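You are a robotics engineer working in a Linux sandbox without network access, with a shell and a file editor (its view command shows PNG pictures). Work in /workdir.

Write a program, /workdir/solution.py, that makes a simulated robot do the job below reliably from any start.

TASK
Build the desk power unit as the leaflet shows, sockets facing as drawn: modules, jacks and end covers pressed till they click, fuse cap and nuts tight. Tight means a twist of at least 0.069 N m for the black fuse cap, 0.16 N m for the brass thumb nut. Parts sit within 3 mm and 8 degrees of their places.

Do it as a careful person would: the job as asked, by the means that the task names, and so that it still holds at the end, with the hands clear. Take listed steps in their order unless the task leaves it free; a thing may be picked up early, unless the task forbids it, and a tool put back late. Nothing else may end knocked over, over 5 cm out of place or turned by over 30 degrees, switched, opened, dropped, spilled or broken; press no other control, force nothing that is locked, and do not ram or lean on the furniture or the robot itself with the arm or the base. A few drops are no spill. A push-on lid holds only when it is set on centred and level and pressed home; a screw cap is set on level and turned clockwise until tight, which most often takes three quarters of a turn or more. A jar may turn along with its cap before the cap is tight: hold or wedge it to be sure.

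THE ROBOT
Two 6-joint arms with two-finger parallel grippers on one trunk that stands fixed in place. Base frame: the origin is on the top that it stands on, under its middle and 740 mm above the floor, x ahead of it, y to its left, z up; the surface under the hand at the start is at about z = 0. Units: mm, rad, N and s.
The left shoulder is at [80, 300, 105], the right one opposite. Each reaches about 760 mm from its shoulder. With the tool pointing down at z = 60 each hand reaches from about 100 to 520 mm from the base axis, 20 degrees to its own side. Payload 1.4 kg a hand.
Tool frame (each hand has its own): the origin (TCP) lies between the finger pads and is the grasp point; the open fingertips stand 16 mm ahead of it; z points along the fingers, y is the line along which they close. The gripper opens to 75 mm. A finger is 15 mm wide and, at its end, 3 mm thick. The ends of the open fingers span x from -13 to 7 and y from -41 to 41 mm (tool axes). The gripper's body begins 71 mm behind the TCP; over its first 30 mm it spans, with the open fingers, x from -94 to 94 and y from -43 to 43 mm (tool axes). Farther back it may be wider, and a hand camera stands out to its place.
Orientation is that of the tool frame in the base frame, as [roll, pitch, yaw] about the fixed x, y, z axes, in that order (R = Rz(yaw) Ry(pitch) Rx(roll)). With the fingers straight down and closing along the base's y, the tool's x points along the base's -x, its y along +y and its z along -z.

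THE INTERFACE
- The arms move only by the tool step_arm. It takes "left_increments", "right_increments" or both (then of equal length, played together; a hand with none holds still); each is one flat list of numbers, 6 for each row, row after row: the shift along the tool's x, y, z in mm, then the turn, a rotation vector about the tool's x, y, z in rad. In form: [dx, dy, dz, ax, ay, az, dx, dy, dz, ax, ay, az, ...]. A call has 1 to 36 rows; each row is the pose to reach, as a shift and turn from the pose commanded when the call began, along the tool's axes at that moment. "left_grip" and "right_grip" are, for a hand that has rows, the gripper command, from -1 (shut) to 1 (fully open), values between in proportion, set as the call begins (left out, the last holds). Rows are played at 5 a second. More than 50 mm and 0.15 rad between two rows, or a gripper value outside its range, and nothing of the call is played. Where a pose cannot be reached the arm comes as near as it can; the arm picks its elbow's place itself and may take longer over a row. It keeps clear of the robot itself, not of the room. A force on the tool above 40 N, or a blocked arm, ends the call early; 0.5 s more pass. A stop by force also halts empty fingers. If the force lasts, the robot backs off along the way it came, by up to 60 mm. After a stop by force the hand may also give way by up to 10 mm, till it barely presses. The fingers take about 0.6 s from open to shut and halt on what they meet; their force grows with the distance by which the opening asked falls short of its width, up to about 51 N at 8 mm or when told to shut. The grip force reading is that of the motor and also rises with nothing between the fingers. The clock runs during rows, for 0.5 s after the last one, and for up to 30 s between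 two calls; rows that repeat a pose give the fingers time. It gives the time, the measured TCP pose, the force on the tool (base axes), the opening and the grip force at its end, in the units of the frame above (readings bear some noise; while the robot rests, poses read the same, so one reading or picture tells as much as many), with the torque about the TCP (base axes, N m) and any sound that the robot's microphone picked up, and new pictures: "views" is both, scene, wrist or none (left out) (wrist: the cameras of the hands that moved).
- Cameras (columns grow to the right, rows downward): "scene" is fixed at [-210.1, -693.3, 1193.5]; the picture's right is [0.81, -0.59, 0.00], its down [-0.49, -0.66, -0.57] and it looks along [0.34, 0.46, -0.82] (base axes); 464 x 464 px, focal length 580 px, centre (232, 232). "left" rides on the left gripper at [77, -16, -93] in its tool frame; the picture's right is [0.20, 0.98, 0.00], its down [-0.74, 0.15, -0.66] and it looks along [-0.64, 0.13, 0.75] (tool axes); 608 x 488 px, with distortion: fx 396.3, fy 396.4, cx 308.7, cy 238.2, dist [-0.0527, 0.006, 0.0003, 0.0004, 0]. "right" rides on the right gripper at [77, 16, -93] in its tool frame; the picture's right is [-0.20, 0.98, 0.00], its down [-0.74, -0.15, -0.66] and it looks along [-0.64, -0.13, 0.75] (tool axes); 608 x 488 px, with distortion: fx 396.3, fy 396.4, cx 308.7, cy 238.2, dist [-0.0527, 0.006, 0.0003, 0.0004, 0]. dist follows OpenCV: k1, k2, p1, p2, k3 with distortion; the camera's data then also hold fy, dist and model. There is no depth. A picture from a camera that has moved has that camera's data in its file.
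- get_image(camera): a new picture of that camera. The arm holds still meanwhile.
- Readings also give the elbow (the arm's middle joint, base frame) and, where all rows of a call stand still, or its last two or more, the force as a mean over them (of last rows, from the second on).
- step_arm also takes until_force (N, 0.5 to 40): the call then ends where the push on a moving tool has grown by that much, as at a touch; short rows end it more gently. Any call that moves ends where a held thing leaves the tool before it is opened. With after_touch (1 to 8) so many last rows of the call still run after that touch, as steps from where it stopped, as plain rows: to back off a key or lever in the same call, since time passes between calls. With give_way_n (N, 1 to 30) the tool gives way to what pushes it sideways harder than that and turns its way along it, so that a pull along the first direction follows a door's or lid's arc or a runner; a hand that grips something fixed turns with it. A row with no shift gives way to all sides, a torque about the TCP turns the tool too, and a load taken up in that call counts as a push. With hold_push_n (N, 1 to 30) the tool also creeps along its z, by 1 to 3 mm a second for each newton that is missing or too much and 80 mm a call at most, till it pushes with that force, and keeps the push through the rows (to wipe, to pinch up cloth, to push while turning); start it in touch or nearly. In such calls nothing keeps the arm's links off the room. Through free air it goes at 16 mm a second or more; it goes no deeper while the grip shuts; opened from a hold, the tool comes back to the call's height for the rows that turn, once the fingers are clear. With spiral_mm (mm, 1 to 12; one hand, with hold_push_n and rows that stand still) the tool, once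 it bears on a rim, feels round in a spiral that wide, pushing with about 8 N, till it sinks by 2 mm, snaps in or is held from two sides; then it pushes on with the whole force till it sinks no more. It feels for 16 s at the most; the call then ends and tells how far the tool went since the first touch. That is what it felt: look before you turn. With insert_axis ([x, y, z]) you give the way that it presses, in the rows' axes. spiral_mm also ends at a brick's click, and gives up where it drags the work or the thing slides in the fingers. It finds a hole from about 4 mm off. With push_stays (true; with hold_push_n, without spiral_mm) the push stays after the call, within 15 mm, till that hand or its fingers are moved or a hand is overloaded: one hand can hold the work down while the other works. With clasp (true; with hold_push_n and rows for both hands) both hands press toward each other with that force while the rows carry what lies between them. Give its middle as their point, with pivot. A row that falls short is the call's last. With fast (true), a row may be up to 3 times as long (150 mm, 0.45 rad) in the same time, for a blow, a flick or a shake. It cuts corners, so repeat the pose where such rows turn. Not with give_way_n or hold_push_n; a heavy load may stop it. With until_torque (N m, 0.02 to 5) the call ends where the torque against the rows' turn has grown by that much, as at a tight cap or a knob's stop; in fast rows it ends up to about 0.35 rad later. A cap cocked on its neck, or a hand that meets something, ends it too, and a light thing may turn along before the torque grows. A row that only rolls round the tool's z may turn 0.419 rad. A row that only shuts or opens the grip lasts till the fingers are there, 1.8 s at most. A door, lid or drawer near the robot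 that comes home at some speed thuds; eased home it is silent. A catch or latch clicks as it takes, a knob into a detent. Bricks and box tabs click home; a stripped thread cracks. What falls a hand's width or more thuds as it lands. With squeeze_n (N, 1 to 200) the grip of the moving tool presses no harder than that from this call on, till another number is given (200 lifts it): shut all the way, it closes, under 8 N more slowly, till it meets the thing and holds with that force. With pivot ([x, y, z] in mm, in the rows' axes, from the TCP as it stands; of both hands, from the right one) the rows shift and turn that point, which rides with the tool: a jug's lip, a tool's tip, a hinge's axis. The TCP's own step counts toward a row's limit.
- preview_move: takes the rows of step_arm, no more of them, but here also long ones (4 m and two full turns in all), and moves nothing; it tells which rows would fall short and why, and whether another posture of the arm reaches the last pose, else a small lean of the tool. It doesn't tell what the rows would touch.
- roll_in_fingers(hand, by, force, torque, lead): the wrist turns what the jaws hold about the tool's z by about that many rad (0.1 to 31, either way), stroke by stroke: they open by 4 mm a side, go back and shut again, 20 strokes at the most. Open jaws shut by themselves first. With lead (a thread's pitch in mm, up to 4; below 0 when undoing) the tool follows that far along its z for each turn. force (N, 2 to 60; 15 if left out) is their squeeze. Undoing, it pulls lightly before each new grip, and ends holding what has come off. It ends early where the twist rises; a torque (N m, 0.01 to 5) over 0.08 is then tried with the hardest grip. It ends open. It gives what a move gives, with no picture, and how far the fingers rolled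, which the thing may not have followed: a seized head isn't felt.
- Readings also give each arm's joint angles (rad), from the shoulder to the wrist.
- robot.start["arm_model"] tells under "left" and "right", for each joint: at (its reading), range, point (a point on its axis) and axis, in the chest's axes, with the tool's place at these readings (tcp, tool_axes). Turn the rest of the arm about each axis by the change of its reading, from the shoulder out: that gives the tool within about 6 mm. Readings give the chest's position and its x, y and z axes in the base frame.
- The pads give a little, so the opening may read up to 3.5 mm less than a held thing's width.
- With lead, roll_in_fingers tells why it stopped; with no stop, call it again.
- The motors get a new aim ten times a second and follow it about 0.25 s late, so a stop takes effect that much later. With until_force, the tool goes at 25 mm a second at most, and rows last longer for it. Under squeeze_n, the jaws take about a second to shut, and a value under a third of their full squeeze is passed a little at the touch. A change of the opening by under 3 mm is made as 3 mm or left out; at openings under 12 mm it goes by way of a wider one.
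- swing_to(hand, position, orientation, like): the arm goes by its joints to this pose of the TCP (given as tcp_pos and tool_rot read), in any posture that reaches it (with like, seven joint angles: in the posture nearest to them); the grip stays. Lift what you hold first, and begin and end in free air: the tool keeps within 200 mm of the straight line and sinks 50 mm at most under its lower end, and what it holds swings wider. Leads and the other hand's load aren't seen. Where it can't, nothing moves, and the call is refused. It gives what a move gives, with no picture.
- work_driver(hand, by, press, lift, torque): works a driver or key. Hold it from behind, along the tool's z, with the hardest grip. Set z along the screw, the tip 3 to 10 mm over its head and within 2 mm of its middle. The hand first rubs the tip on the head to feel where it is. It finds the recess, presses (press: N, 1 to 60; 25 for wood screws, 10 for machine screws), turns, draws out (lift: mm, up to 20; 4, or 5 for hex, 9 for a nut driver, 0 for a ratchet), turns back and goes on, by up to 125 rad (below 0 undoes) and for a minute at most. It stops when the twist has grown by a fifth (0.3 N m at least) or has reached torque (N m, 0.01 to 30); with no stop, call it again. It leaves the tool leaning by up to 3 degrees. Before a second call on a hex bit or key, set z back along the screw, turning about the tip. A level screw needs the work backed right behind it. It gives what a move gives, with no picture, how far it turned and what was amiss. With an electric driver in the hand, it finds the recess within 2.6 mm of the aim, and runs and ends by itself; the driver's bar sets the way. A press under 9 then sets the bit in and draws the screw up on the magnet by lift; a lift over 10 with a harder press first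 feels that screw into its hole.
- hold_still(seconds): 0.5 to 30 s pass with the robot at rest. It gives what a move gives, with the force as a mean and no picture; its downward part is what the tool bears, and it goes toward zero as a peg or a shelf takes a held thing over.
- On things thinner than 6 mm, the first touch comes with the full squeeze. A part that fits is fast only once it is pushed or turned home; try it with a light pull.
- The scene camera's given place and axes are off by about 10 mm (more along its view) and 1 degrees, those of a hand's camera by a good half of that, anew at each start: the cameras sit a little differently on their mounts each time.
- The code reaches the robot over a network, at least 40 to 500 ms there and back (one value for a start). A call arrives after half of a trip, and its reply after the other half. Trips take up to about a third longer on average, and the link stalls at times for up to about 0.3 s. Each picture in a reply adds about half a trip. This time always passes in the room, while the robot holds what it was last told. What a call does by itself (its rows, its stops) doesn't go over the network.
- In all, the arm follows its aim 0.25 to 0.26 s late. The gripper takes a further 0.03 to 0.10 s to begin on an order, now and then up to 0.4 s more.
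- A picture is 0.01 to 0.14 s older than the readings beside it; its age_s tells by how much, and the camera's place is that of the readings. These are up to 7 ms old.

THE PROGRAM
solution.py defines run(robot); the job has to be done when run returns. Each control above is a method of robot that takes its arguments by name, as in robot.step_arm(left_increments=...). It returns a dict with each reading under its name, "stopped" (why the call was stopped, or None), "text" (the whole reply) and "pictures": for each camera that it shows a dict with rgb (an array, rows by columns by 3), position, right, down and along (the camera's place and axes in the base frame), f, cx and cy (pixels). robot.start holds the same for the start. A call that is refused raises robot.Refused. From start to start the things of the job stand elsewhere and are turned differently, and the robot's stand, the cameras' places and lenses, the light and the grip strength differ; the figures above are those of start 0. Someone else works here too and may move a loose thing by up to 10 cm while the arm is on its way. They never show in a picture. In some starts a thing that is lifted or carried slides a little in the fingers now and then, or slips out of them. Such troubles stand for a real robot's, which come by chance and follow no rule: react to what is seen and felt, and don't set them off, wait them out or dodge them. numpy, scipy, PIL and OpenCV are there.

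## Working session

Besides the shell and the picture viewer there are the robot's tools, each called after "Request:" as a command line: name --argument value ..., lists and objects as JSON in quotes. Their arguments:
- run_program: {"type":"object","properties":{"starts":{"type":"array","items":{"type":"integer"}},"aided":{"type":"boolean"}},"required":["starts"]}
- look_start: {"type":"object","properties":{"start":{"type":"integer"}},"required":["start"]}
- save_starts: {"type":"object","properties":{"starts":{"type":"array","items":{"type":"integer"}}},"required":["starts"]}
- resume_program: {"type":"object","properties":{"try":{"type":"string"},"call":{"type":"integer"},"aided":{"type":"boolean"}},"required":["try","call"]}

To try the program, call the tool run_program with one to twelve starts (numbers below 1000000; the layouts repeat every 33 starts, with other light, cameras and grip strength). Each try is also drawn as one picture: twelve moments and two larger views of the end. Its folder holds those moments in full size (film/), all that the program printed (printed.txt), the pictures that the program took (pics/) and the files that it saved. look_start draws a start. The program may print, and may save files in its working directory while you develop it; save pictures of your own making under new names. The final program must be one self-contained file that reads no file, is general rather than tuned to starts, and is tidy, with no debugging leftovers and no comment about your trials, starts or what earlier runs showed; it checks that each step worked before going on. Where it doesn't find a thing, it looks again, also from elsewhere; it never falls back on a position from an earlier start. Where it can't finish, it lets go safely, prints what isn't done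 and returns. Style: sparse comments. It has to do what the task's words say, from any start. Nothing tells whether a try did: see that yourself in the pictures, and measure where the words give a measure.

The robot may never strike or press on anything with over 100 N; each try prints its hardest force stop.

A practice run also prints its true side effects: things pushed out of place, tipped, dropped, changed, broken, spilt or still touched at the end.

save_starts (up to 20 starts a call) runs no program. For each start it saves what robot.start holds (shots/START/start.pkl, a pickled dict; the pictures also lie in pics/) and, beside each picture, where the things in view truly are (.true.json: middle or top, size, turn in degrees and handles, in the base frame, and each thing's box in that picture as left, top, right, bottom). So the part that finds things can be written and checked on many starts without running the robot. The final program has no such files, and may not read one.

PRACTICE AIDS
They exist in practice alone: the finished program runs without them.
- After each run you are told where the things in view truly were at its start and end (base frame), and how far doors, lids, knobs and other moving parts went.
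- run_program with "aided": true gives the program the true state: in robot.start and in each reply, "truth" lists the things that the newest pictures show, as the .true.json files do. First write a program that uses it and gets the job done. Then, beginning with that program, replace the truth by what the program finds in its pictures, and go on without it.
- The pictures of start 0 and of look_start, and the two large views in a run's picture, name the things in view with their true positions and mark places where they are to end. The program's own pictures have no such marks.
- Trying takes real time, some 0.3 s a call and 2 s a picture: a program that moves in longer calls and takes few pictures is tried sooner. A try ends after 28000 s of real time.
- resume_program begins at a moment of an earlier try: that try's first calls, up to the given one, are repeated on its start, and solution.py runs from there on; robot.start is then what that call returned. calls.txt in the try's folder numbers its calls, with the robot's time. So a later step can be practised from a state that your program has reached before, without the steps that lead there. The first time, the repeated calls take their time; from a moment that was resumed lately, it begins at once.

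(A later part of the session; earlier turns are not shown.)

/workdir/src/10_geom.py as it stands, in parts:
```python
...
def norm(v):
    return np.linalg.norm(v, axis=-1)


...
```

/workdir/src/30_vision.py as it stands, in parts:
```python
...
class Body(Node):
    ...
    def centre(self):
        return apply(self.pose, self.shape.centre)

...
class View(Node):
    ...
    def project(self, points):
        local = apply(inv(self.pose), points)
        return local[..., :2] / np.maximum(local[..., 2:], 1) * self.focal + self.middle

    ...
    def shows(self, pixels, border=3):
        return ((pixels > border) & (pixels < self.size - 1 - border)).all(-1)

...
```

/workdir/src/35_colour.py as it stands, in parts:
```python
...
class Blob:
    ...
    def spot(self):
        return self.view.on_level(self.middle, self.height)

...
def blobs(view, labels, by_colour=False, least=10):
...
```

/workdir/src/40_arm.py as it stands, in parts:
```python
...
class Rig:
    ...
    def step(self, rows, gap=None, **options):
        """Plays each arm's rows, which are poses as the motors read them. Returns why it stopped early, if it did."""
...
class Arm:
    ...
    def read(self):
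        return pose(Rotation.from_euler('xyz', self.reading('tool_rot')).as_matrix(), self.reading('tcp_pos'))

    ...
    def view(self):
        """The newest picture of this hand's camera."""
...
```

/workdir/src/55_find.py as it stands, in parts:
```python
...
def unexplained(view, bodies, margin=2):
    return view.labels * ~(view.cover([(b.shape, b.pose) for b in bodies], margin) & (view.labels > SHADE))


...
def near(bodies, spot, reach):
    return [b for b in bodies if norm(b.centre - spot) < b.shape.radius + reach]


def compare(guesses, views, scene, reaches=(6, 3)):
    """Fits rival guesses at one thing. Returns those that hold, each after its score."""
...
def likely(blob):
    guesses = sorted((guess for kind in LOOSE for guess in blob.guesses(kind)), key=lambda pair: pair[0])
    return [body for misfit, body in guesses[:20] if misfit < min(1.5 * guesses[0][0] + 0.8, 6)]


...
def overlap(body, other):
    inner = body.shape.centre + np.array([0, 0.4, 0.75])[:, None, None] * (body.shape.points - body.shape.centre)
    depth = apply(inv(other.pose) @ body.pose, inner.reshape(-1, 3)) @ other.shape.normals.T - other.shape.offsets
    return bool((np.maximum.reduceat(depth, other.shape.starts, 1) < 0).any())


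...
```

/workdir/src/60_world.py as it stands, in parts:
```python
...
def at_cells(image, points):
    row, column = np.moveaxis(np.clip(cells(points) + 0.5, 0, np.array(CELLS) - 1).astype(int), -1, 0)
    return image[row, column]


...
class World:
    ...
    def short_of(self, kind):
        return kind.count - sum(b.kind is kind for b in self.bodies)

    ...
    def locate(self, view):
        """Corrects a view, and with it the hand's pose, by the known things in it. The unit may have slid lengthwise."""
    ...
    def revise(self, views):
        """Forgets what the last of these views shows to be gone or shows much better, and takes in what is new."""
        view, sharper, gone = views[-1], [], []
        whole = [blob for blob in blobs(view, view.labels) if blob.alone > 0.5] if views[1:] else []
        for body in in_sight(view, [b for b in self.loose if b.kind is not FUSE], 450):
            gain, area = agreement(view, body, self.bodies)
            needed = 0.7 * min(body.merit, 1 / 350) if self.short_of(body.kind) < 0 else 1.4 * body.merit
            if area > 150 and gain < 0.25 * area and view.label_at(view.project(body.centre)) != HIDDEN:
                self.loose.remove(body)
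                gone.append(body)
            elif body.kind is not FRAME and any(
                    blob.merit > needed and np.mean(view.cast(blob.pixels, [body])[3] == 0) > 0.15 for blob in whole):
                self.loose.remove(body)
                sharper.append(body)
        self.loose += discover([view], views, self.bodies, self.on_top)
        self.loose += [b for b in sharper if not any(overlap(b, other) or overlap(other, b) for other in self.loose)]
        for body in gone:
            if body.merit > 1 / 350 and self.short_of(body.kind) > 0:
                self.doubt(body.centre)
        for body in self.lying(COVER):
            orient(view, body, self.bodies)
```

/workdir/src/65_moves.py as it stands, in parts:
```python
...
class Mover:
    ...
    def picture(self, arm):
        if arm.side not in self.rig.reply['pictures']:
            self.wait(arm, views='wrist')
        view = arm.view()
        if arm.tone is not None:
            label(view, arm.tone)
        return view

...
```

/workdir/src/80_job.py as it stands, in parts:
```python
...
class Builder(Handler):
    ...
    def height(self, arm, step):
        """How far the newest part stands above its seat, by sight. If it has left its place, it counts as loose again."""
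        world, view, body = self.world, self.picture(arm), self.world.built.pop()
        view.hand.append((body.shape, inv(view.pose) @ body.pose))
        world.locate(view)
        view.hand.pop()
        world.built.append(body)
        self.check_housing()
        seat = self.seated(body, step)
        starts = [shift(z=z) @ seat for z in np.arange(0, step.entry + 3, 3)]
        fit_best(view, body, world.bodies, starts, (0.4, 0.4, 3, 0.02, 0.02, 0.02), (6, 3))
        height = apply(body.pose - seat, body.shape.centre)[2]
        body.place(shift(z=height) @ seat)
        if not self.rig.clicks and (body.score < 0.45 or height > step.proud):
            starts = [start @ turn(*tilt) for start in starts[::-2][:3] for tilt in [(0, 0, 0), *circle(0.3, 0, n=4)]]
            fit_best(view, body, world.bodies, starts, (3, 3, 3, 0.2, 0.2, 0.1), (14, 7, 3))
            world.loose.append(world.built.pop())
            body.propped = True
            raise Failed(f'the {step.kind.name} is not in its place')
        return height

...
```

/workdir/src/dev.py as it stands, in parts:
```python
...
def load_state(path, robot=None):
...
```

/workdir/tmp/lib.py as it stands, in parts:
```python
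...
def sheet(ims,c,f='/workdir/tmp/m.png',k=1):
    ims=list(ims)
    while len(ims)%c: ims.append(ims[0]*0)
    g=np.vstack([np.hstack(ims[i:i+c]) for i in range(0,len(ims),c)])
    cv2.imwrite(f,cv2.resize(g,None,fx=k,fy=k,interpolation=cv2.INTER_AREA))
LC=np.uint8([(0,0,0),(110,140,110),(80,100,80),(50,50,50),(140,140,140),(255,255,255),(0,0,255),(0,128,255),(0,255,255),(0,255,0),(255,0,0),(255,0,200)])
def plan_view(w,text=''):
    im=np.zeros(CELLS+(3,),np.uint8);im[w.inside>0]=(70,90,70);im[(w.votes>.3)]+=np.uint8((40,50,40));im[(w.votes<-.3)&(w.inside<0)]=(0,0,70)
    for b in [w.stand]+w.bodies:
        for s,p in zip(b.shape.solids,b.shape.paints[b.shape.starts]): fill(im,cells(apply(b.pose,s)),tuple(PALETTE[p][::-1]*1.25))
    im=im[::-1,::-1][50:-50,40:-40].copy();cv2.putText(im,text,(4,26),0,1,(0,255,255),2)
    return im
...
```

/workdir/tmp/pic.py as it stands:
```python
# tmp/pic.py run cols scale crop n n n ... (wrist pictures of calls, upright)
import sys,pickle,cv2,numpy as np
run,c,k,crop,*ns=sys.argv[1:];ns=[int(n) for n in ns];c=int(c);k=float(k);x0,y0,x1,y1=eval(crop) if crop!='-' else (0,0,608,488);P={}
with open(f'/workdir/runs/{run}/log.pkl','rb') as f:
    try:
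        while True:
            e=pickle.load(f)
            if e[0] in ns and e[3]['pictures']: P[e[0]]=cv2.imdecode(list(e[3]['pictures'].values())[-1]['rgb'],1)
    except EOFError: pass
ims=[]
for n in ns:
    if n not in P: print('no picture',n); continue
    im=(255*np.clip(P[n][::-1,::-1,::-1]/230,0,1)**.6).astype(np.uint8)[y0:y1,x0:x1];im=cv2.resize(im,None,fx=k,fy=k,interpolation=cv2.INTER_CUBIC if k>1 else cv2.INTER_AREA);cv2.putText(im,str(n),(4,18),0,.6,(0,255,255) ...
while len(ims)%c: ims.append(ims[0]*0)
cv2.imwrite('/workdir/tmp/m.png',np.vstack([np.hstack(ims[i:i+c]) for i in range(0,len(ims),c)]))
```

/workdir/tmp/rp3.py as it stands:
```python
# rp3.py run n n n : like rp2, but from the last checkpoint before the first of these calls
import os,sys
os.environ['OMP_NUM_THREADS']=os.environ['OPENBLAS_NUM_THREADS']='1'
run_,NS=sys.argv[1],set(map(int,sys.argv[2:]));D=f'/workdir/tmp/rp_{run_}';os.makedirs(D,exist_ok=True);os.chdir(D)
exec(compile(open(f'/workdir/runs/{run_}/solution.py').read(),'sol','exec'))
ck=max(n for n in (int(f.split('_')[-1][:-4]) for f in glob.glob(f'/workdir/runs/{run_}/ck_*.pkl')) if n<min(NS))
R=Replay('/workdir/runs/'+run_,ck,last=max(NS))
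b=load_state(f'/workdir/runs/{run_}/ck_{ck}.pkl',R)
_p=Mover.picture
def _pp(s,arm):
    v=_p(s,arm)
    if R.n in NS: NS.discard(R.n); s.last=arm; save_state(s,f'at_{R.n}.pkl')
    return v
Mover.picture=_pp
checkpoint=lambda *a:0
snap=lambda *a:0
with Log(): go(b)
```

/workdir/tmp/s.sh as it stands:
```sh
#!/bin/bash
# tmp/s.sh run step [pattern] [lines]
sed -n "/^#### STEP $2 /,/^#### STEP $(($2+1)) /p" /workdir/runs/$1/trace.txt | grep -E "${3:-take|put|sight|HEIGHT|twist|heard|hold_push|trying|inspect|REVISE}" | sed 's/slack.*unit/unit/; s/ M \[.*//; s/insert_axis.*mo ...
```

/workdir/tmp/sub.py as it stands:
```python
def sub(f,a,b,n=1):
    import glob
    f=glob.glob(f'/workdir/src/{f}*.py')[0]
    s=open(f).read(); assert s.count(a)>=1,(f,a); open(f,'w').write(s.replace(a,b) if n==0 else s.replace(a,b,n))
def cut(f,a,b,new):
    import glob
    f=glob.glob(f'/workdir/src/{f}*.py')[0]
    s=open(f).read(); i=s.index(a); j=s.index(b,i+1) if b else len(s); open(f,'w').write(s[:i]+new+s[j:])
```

```bash
cd /workdir && python3 tmp/pic.py 051_start504 4 0.6 - 214 250 262 294 2>&1 | tail -2; grep -n "travel r" runs/051_start504/trace.txt | awk '$2>=245 && $2<=296 {printf "%s:%s%s%s%s ", $2,$5,$6,$7,$8}' | cut -c1-900
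```

```text
245:[294.-257.118.] 246:[386.-393.202.] 248:[335.-413.118.] 249:[252.-32.154.]miss 251:[102.-113.185.] 252:[267.-326.167.] 254:[302.-248.229.] 255:[231.-328.123.] 256:[283.-62.187.]miss 257:[290.-229.186.] 259:[174.-96.179.]miss 261:[282.-229.192.] 264:[289.-146.149.] 265:[243.-223.149.] 266:[304.-315.138.] 267:[245.-95.168.]miss 268:[285.-196.142.] 269:[289.-70.171.]miss 272:[272.-246.179.] 274:[276.-230.182.] 277:[285.-394.155.] 279:[291.-232.155.] 280:[195.-338.145.] 283:[280.-184.193.] 284:[88.-115.192.] 286:[260.-241.183.] 288:[285.-399.159.] 289:[251.-140.169.] 291:[357.-303.144.] 292:[315.-219.174.] 293:[231.-25.183.]miss 294:[323.-345.133.] 296:[295.-414.78.] 
```

View /workdir/tmp/m.png

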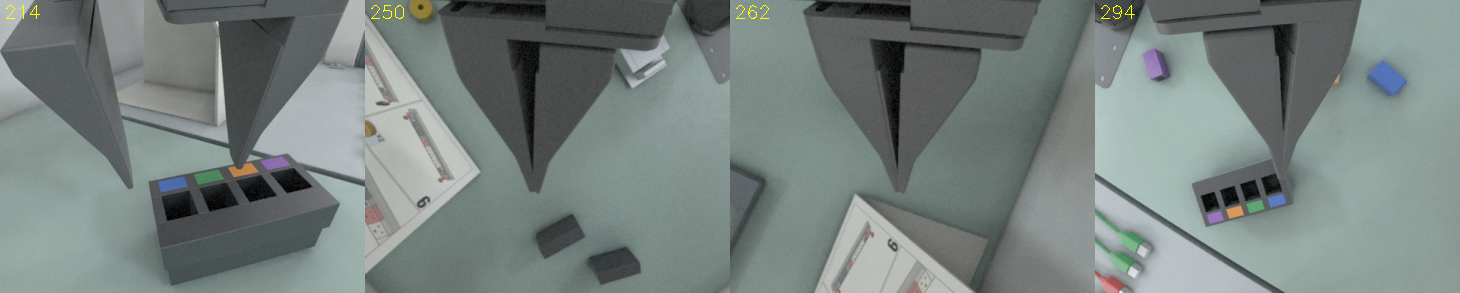

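```bash
cd /workdir/tmp && python3 - <<'E'
exec(open('sub.py').read())
sub('80',"(body.score < 0.45 or height > step.proud)","(body.score < 0.45 or not -3 < height < step.proud)")
E
cat > q11.py <<'E'
exec(open('/workdir/tmp/lib.py').read())
ims=[]
for n in sorted(int(f.split('_')[-1][:-4]) for f in glob.glob('/workdir/runs/051_start504/ck_*.pkl'))[0:8:7]:
    b=load_state(f'/workdir/runs/051_start504/ck_{n}.pkl'); w=b.world
    im=plan_view(w,str(n)); ims.append(im)
    p=np.array([300.,-411,0]); print(n,at_cells(w.top,p),at_cells(w.inside,p),at_cells(w.votes,p),at_cells(w.holes,p))
sheet(ims,2,k=.8)
E
QUIET=1 python3 q11.py
```

```text
34 1 92.0 -1.5 1
244 1 92.0 -2.3999999 1
```

View /workdir/tmp/m.png

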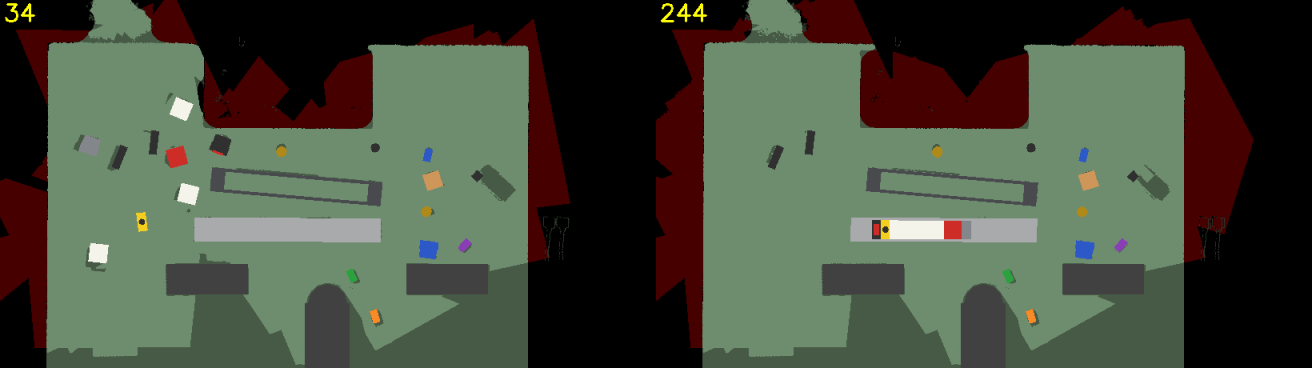

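```bash
cd /workdir/tmp && python3 rp3.py 051_start504 246 248 255 266 277 288 291 294 >/dev/null 2>&1; ls rp_051_start504; cat > q12.py <<'E'
exec(open('/workdir/tmp/lib.py').read())
ims=[]; P=np.array([300.,-411,20])
for n in (246,248,255,266,277,288,291,294):
    b=load_state(f'rp_051_start504/at_{n}.pkl'); w=b.world; view=b.picture(b.last); w.locate(view)
    c=view.project(P); print(n,c.round(),[(x.kind.name,x.centre.round(),round(x.merit*1000,1),round(x.score,2)) for x in near(w.loose,P,50)])
    if not view.shows(c): continue
    for bl in blobs(view,unexplained(view,w.bodies)):
        if norm(bl.spot-P)<60:
            g=likely(bl); print('   blob',bl.spot.round(),round(bl.alone,2),round(bl.merit*1000,1),len(bl.pixels),[x.kind.name[:6] for x in g[:6]], [(x.kind.name[:6],round(s,2),any(overlap(x,o) for o in w.bodies)) for s,x in (compare(g,[view],w.bodies) if g else [])][:4])
    im=np.hstack([view.rgb[...,::-1],LC[view.labels]]); 
    x,y=np.clip(c.astype(int),110,view.size-110); ims.append(np.vstack([view.rgb[y-110:y+110,x-110:x+110,::-1],LC[view.labels][y-110:y+110,x-110:x+110]]))
sheet(ims,7)
E
QUIET=1 python3 q12.py | cut -c1-260; sed -n 1,123p ../src/35_colour.py
```

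```text
at_246.pkl
at_248.pkl
at_255.pkl
at_266.pkl
at_277.pkl
at_288.pkl
at_291.pkl
at_294.pkl
trace.txt
246 [489.  62.] [('fuse cap', array([ 315., -373.,   10.]), np.float64(0.2), np.float64(1.03))]
   blob [ 300. -412.   19.] 0.81 1.8 60 [] []
248 [389. 207.] [('fuse cap', array([ 315., -373.,   10.]), np.float64(0.2), np.float64(1.03))]
   blob [ 296. -416.   20.] 0.71 1.6 60 ['data m', 'data m', 'data m', 'data m', 'data m', 'data m'] [('data m', np.float64(0.8), True), ('data m', np.float64(1.37), True)]
255 [171. 113.] [('fuse cap', array([ 315., -373.,   10.]), np.float64(0.2), np.float64(1.03))]
   blob [ 305. -419.   20.] 0.9 2.5 60 ['data m', 'data m', 'data m', 'data m', 'data m', 'data m'] [('data m', np.float64(0.64), True), ('data m', np.float64(0.64), True), ('data m', np.float64(0.78), True), ('data m', np.float64(0.85), True)]
266 [377. 132.] [('fuse cap', array([ 318., -374.,   10.]), np.float64(0.2), np.float64(1.03))]
   blob [ 301. -421.   20.] 0.91 2.6 60 ['data m', 'data m', 'data m', 'data m', 'data m', 'data m'] []
277 [254. 210.] [('fuse cap', array([ 318., -374.,   10.]), np.float64(0.2), np.float64(1.03))]
   blob [ 304. -415.   19.] 0.66 1.1 60 ['data m', 'data m', 'data m', 'data m', 'data m', 'data m'] [('data m', np.float64(0.55), True), ('data m', np.float64(0.55), True), ('data m', np.float64(0.72), True), ('data m', np.float64(0.72), True)]
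288 [219. 235.] [('fuse cap', array([ 318., -374.,   10.]), np.float64(0.2), np.float64(1.03))]
   blob [ 304. -413.   20.] 0.72 1.4 60 ['data m', 'data m', 'data m', 'data m', 'data m', 'data m'] [('data m', np.float64(0.71), True), ('data m', np.float64(0.71), True), ('data m', np.float64(0.65), True), ('data m', np.float64(0.88), True)]
291 [444. 152.] [('fuse cap', array([ 319., -375.,   10.]), np.float64(0.2), np.float64(1.03))]
   blob [ 296. -419.   20.] 0.88 2.2 60 ['data m', 'data m', 'data m', 'data m', 'data m', 'data m'] [('data m', np.float64(1.24), True), ('data m', np.float64(0.74), True)]
294 [357. 171.] [('fuse cap', array([ 319., -375.,   10.]), np.float64(0.2), np.float64(1.03))]
   blob [ 297. -419.   20.] 0.87 2.5 60 ['data m', 'data m', 'data m', 'data m', 'data m', 'data m'] [('data m', np.float64(0.89), False)]
# ---------------------------------------------------------------- colours

HIDDEN, BARE, SHADE, DARK, DULL, LIGHT = range(6)
HUES = dict(red=15, orange=39, yellow=80, green=180, blue=250, purple=320)
CHROMA = np.array([[-0.5, 1, -0.5], [1, 0, -1]], np.float32)


def misfits():
    """How badly each paint goes with each label of a pixel."""
    names = ['hidden', 'top', 'shade', 'dark', 'dull', 'light', *HUES]
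    cost = np.array([[float(name not in (paint, 'hidden')) for name in names] for paint in PAINTS])
    for paints, row in (('finger black', (0, 0.35, 0.7)), ('hole', (0, 0.6, 0.9)), ('white', (0.8, 0.25, 0)),
                        ('grey', (0.3, 0, 0.3)), ('metal', (0.2, 0, 0)), ('slate', (0, 0, 0.5))):
        cost[[PAINTS.index(paint) for paint in paints.split()], DARK:LIGHT + 1] = row
    for paints, row in ('orange wood', (0, 0.4)), ('yellow brass', (0.4, 0)):
        cost[[PAINTS.index(paint) for paint in paints.split()], LIGHT + 2:LIGHT + 4] = row
    cost[[PAINTS.index(paint) for paint in 'top black hole slate grey metal'.split()], SHADE] = 0
    return cost


MISFIT = misfits()


def chroma(rgb):
    return cv2.transform(cv2.log(cv2.GaussianBlur(np.float32(rgb), (0, 0), 0.9) + 8), CHROMA)


def spread_from(values, mask, width):
    """A smooth field through the values under the mask."""
    small = cv2.resize(np.float32(np.dstack([values * mask, mask])), None, fx=1 / 8, fy=1 / 8,
                       interpolation=cv2.INTER_AREA)
    small = cv2.GaussianBlur(small, (0, 0), width / 8) + 0.01 * small.mean((0, 1))
    return cv2.resize(small[..., 0] / (small[..., 1] + 1e-9), mask.shape[::-1])


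def top_tone(views):
    """The top's own greenness and warmth in one camera."""
    samples = np.vstack([chroma(view.rgb)[:300:6, ::6].reshape(-1, 2) for view in views])
    tone = np.array([np.quantile(samples[:, 0], 0.85), np.median(samples[:, 1])])
    for _ in range(5):
        tone = np.median(samples[np.abs(samples[:, 0] - tone[0]) < 0.03], 0)
    return np.float32(tone)


def label(view, tone):
    """Sorts the pixels of a view by colour. Shadows keep the top's tone, and glare changes it only gradually."""
    green, warm = cv2.split(chroma(view.rgb) - tone)
    hidden = view.cover([(shape, view.pose @ at) for shape, at in view.hand], 4)
    hidden[:2] = hidden[-2:] = hidden[:, :2] = hidden[:, -2:] = True
    plain = (np.abs(warm) < 0.2) & (green < 0.12) & ~hidden
    bare = plain & (green > -0.04)
    value = np.float32(view.rgb[..., 1])
    level = spread_from(value, bare, 30)
    for _ in range(2):
        bare = plain & (green > np.minimum(spread_from(green, bare, 20), 0) * (value > 0.8 * level) - 0.04)
    rgb = np.float32(view.rgb) * np.exp(np.linalg.pinv(CHROMA) @ np.float32((0.09, -0.08) - tone))
    hue, saturation, peak = cv2.split(cv2.cvtColor(rgb, cv2.COLOR_RGB2HSV))
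    labels = np.where(saturation * peak > 0.25 * peak + 5, LIGHT + 1 + np.digitize(hue, list(HUES.values())) % len(HUES),
                      DARK + (value > 0.55 * level) * 1 + (value > 1.1 * level))
    labels = np.where(cv2.medianBlur(np.uint8(bare), 3), BARE + (value < 0.75 * level) + (value < 0.47 * level), labels)
    labels[hidden] = HIDDEN
    view.labels = np.uint8(labels)


class Blob:
    """A patch of one view that is not the bare top."""
    AROUND = spins(16)[:, :2, 0]

    def __init__(self, view, pixels, rim):
        self.view, self.middle = view, pixels.mean(0)
        self.alone = np.isin(rim, (BARE, SHADE)).mean()
        self.shares = np.bincount(view.label_at(pixels), minlength=MISFIT.shape[1]) / len(pixels)
        self.extent = (pixels @ self.AROUND.T).max(0)
        self.pixels = pixels[::len(pixels) // 60 + 1]
        ray = view.rays(self.middle)
        self.steep, self.range = -ray[2], norm(view.on_level(self.middle, 12) - view.eye)
        self.size = np.sqrt(len(pixels) * (ray @ view.pose[:3, 2]) ** 3) * self.range / view.focal[0]
        self.height = np.clip(self.size / 3.2, 7, 20)
        self.merit = self.alone ** 3 * np.sqrt(max(self.steep, 0)) / self.range

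    @property
    def spot(self):
        return self.view.on_level(self.middle, self.height)

    def guesses(self, kind):
        """Poses in which a thing of this kind has about the blob's outline, each with its misfit in mm."""
        if self.shares @ MISFIT[np.unique(kind.shape.paints)].min(0) > 0.55:
            return []
        found, yaws = [], spins(48)
        for rest in kind.rests:
            twins = len(kind.twins) if abs(rest[2, 2]) > 0.9 else 1
            spot = self.view.on_level(self.middle, apply(rest, kind.shape.centre)[2])
            poses = shift(*spot[:2]) @ yaws[:len(yaws) // twins] @ rest
            points = kind.shape.points @ poses[:, :3, :3].transpose(0, 2, 1) + poses[:, None, :3, 3]
            miss = self.extent - (self.view.project(points) @ self.AROUND.T).max(1)
            slope = self.AROUND @ (self.view.project(spot + np.eye(3)[:2]) - self.view.project(spot)).T
            step = miss @ np.linalg.pinv(slope).T
            misfit = np.sqrt(((miss - step @ slope.T) ** 2).mean(1)) * self.range / self.view.focal[0]
            for k in np.flatnonzero((misfit <= np.roll(misfit, 1)) & (misfit <= np.roll(misfit, -1))):
                found.append((misfit[k], Body(kind, shift(*step[k]) @ poses[k])))
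        return found


def blobs(view, labels, by_colour=False, least=10):
    masks = [labels > SHADE]
    if by_colour:
        masks += [labels == DARK, (labels > SHADE) & (labels <= LIGHT)] + [labels == LIGHT + 1 + k for k in range(len(HUES))]
    found = []
    for mask in masks:
        _, numbers, boxes, _ = cv2.connectedComponentsWithStats(cv2.morphologyEx(np.uint8(mask), cv2.MORPH_OPEN, disc(1)))
        for number, (x, y, w, h, area) in enumerate(boxes[1:], 1):
            if area > 0.6 * least ** 2:
                x0, y0 = max(x - 5, 0), max(y - 5, 0)
                window = np.s_[y0:y + h + 5, x0:x + w + 5]
                own = np.uint8(numbers[window] == number)
                rim = labels[window][cv2.dilate(own, disc(5)) > cv2.dilate(own, disc(3))]
                blob = Blob(view, np.argwhere(own)[:, ::-1] + (x0, y0), np.r_[rim, HIDDEN])
                if least < blob.size < 100 and blob.steep > 0.4 and blob.range < 750 and blob.alone > 0.25 and all(
                        np.abs(blob.extent - other.extent).max() > 2.5 for other in found):
                    found.append(blob)
    return found
```

View /workdir/tmp/m.png

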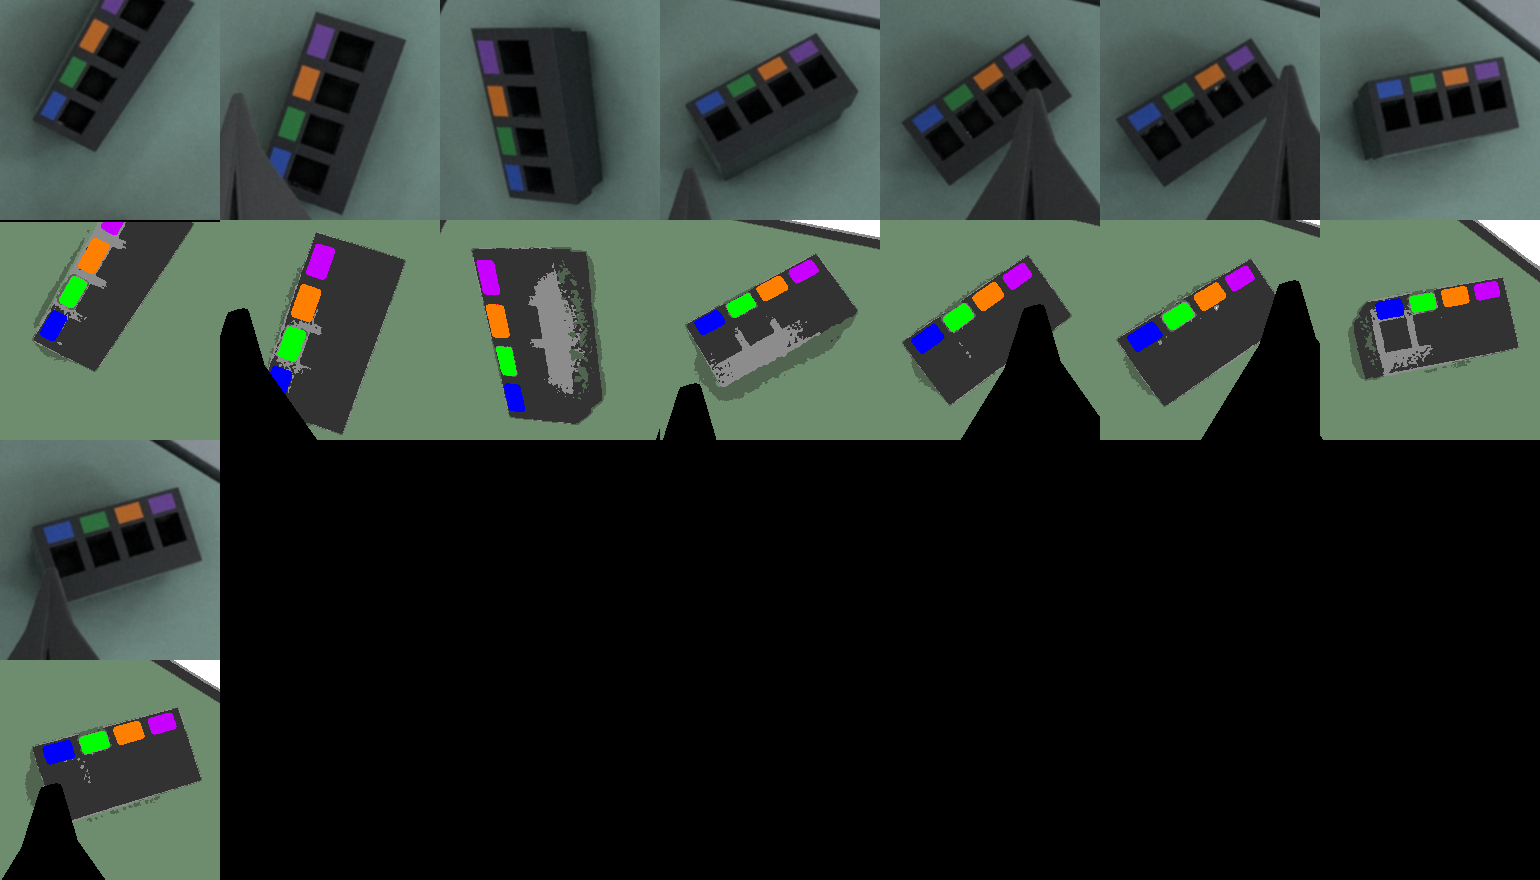

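```bash
cd /workdir/tmp && python3 - <<'E'
exec(open('sub.py').read())
sub('60',"""            needed = 0.7 * min(body.merit, 1 / 350) if self.short_of(body.kind) < 0 else 1.4 * body.merit
""","""            needed, share = (0.7 * min(body.merit, 1 / 350), 0.02) if self.short_of(body.kind) < 0 else (1.4 * body.merit, 0.15)
""")
sub('60',"[3] == 0) > 0.15 for blob in whole","[3] == 0) > share for blob in whole")
E
cat > q13.py <<'E'
exec(open('/workdir/tmp/lib.py').read())
P=np.array([300.,-411,20])
for n in (246,248,255,266,277,288,291,294):
    b=load_state(f'rp_051_start504/at_{n}.pkl'); w=b.world; view=b.picture(b.last); w.locate(view)
    w.revise([view,view]); print(n,[(x.kind.name,x.centre.round(),round(float(x.score),2)) for x in near(w.loose,P,50)],len(w.loose))
E
QUIET=1 python3 q13.py | cut -c1-200; cd ..; tmp/s.sh 051_start513 12 'take|put|inspect|trying|DRAG|short|reach' 20 250
```

```text
246 [('data module', array([ 305., -408.,   20.]), 0.81)] 13
248 [('data module', array([ 303., -410.,   20.]), 1.37)] 13
255 [('data module', array([ 304., -410.,   20.]), 1.29)] 13
266 [('data module', array([ 301., -409.,   20.]), 1.12)] 13
277 [('data module', array([ 301., -410.,   20.]), 1.38)] 13
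288 [('data module', array([ 302., -410.,   20.]), 1.36)] 13
291 [('data module', array([ 300., -410.,   20.]), 1.26)] 13
294 [('fuse cap', array([ 319., -375.,   10.]), 1.03), ('data module', array([ 296., -414.,   20.]), 0.89)] 14
 take purple jack at [ 119. -362. 7.] up 0.0 right tilt 30 w 17 cost 4.7 via [[152.0, -553.0], [220.0, -500.0]]
 442 inspect purple jack True [ 0. 0.04 0.01 0.15 0. -0. ] purple jack 1.28
 [443] right hand out of reach, approached as far as the arm can: row 5 (row 5: the arm would meet the robot's body; short by 10.0 mm and 0.0 rad)
trying again: the right hand fell short
 take purple jack at [ 119. -361. 7.] up 0.0 right tilt 30 w 17 cost 5.5 via [[152.0, -553.0], [220.0, -500.0]]
 453 inspect purple jack True [ 0. 0.01 0.01 0.06 0. -0. ] purple jack 1.21
 [454] right hand out of reach, approached as far as the arm can: row 5 (row 5: the arm would meet the robot's body; short by 4.0 mm and 0.0 rad)
 DRAG purple jack [ 119. -361. 7.]
trying again: the right hand fell short
 take purple jack at [ 129. -342. 7.] up 0.0 right tilt 30 w 31 cost 3.9 via [[160.0, -556.0], [220.0, -500.0]]
 464 inspect purple jack True [ 0. 0. -0.02 0. -0. -0. ] purple jack 1.19
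 put [ 160. -556. 7.] up 0.0 tipped 0 tilt 31
 take purple jack at [ 160. -540. 7.] up 0.0 right tilt -45 w 17 cost 1.7 via [[220.0, -500.0]]
 472 inspect purple jack True [ 0. 0.01 -0. 0.02 -0. -0. ] purple jack 0.68
 put [ 220. -500. 0.] up 1.0 tipped 8 tilt 38
 take purple jack at [ 221. -498. 16.] up 1.0 right tilt 0 w 17 cost 0.1 via []
 481 inspect purple jack True [0. 0. 0. 0. 0. 0.09] purple jack 1.18
```

```bash
cd /workdir && cat src/x11.py src/x7.py; cat mk
```

```text
_travel0, _dropped, _rng = Mover.travel, set(), np.random.default_rng(5)
def _clumsy(self, arm, tool, *a, **k):
    key = len(self.world.built)
    if arm.held and key not in _dropped and _rng.random() < 0.7:
        way = self.way(arm, inverse(arm.side, arm.aim(tool))[0])
        spots = (arm.tools(way) @ arm.hold @ np.r_[arm.held.shape.centre, 1])[:, :3] * (1, 1, 0)
        ok = np.flatnonzero(self.world.openness(spots, arm.held) > 12)
        if arm.held.kind is FRAME: ok = [1, 2]
        if len(ok):
            _dropped.add(key)
            self.play(arm, paced([arm.command, *forward(arm.side, way[:_rng.choice(ok) + 1])]))
            print('leant: forced drop at', (arm.tool @ arm.hold)[:3, 3].round())
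            self.wait(arm, 4, min(self.width + 15, 75)); self.wait(arm, 5, 0)
            raise Failed('the held thing left the tool')
    return _travel0(self, arm, tool, *a, **k)
Mover.travel = _clumsy


def run(robot):
    with Log():
        b = Builder(Tap(robot))
        print('views', len(b.survey())); summary(b); checkpoint(b, 'survey')
        go(b)


def run(robot):
    with Log():
        b = Builder(Tap(robot))
        print('views', len(b.survey())); summary(b); checkpoint(b, 'survey')
        go(b)
#!/bin/bash
cd /workdir; if [ -z "$1" ]; then cat src/[0-9]*.py > solution.py; else cat src/[0-9]*.py src/dev.py src/$1.py > solution.py; fi; python -m py_compile solution.py; rm -rf __pycache__
```

```bash
cd /workdir && sed -e 's/_dropped, _rng = Mover.travel, set()/_dropped, _rng = Mover.travel, []/' -e 's/if arm.held and key not in _dropped and _rng.random() < 0.7:/if arm.held and arm.held.kind in (NUT, CAP) and _dropped.count(key) < 1 + (arm.held.kind is NUT):/' -e 's/_dropped.add(key)/_dropped.append(key)/' src/x11.py > src/x17.py && ./mk x17 && tar czf bak/src_052.tgz src && head -5 src/x17.py | cut -c1-150; rm -f tmp/stop
```

```text
_travel0, _dropped, _rng = Mover.travel, [], np.random.default_rng(5)
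def _clumsy(self, arm, tool, *a, **k):
    key = len(self.world.built)
```

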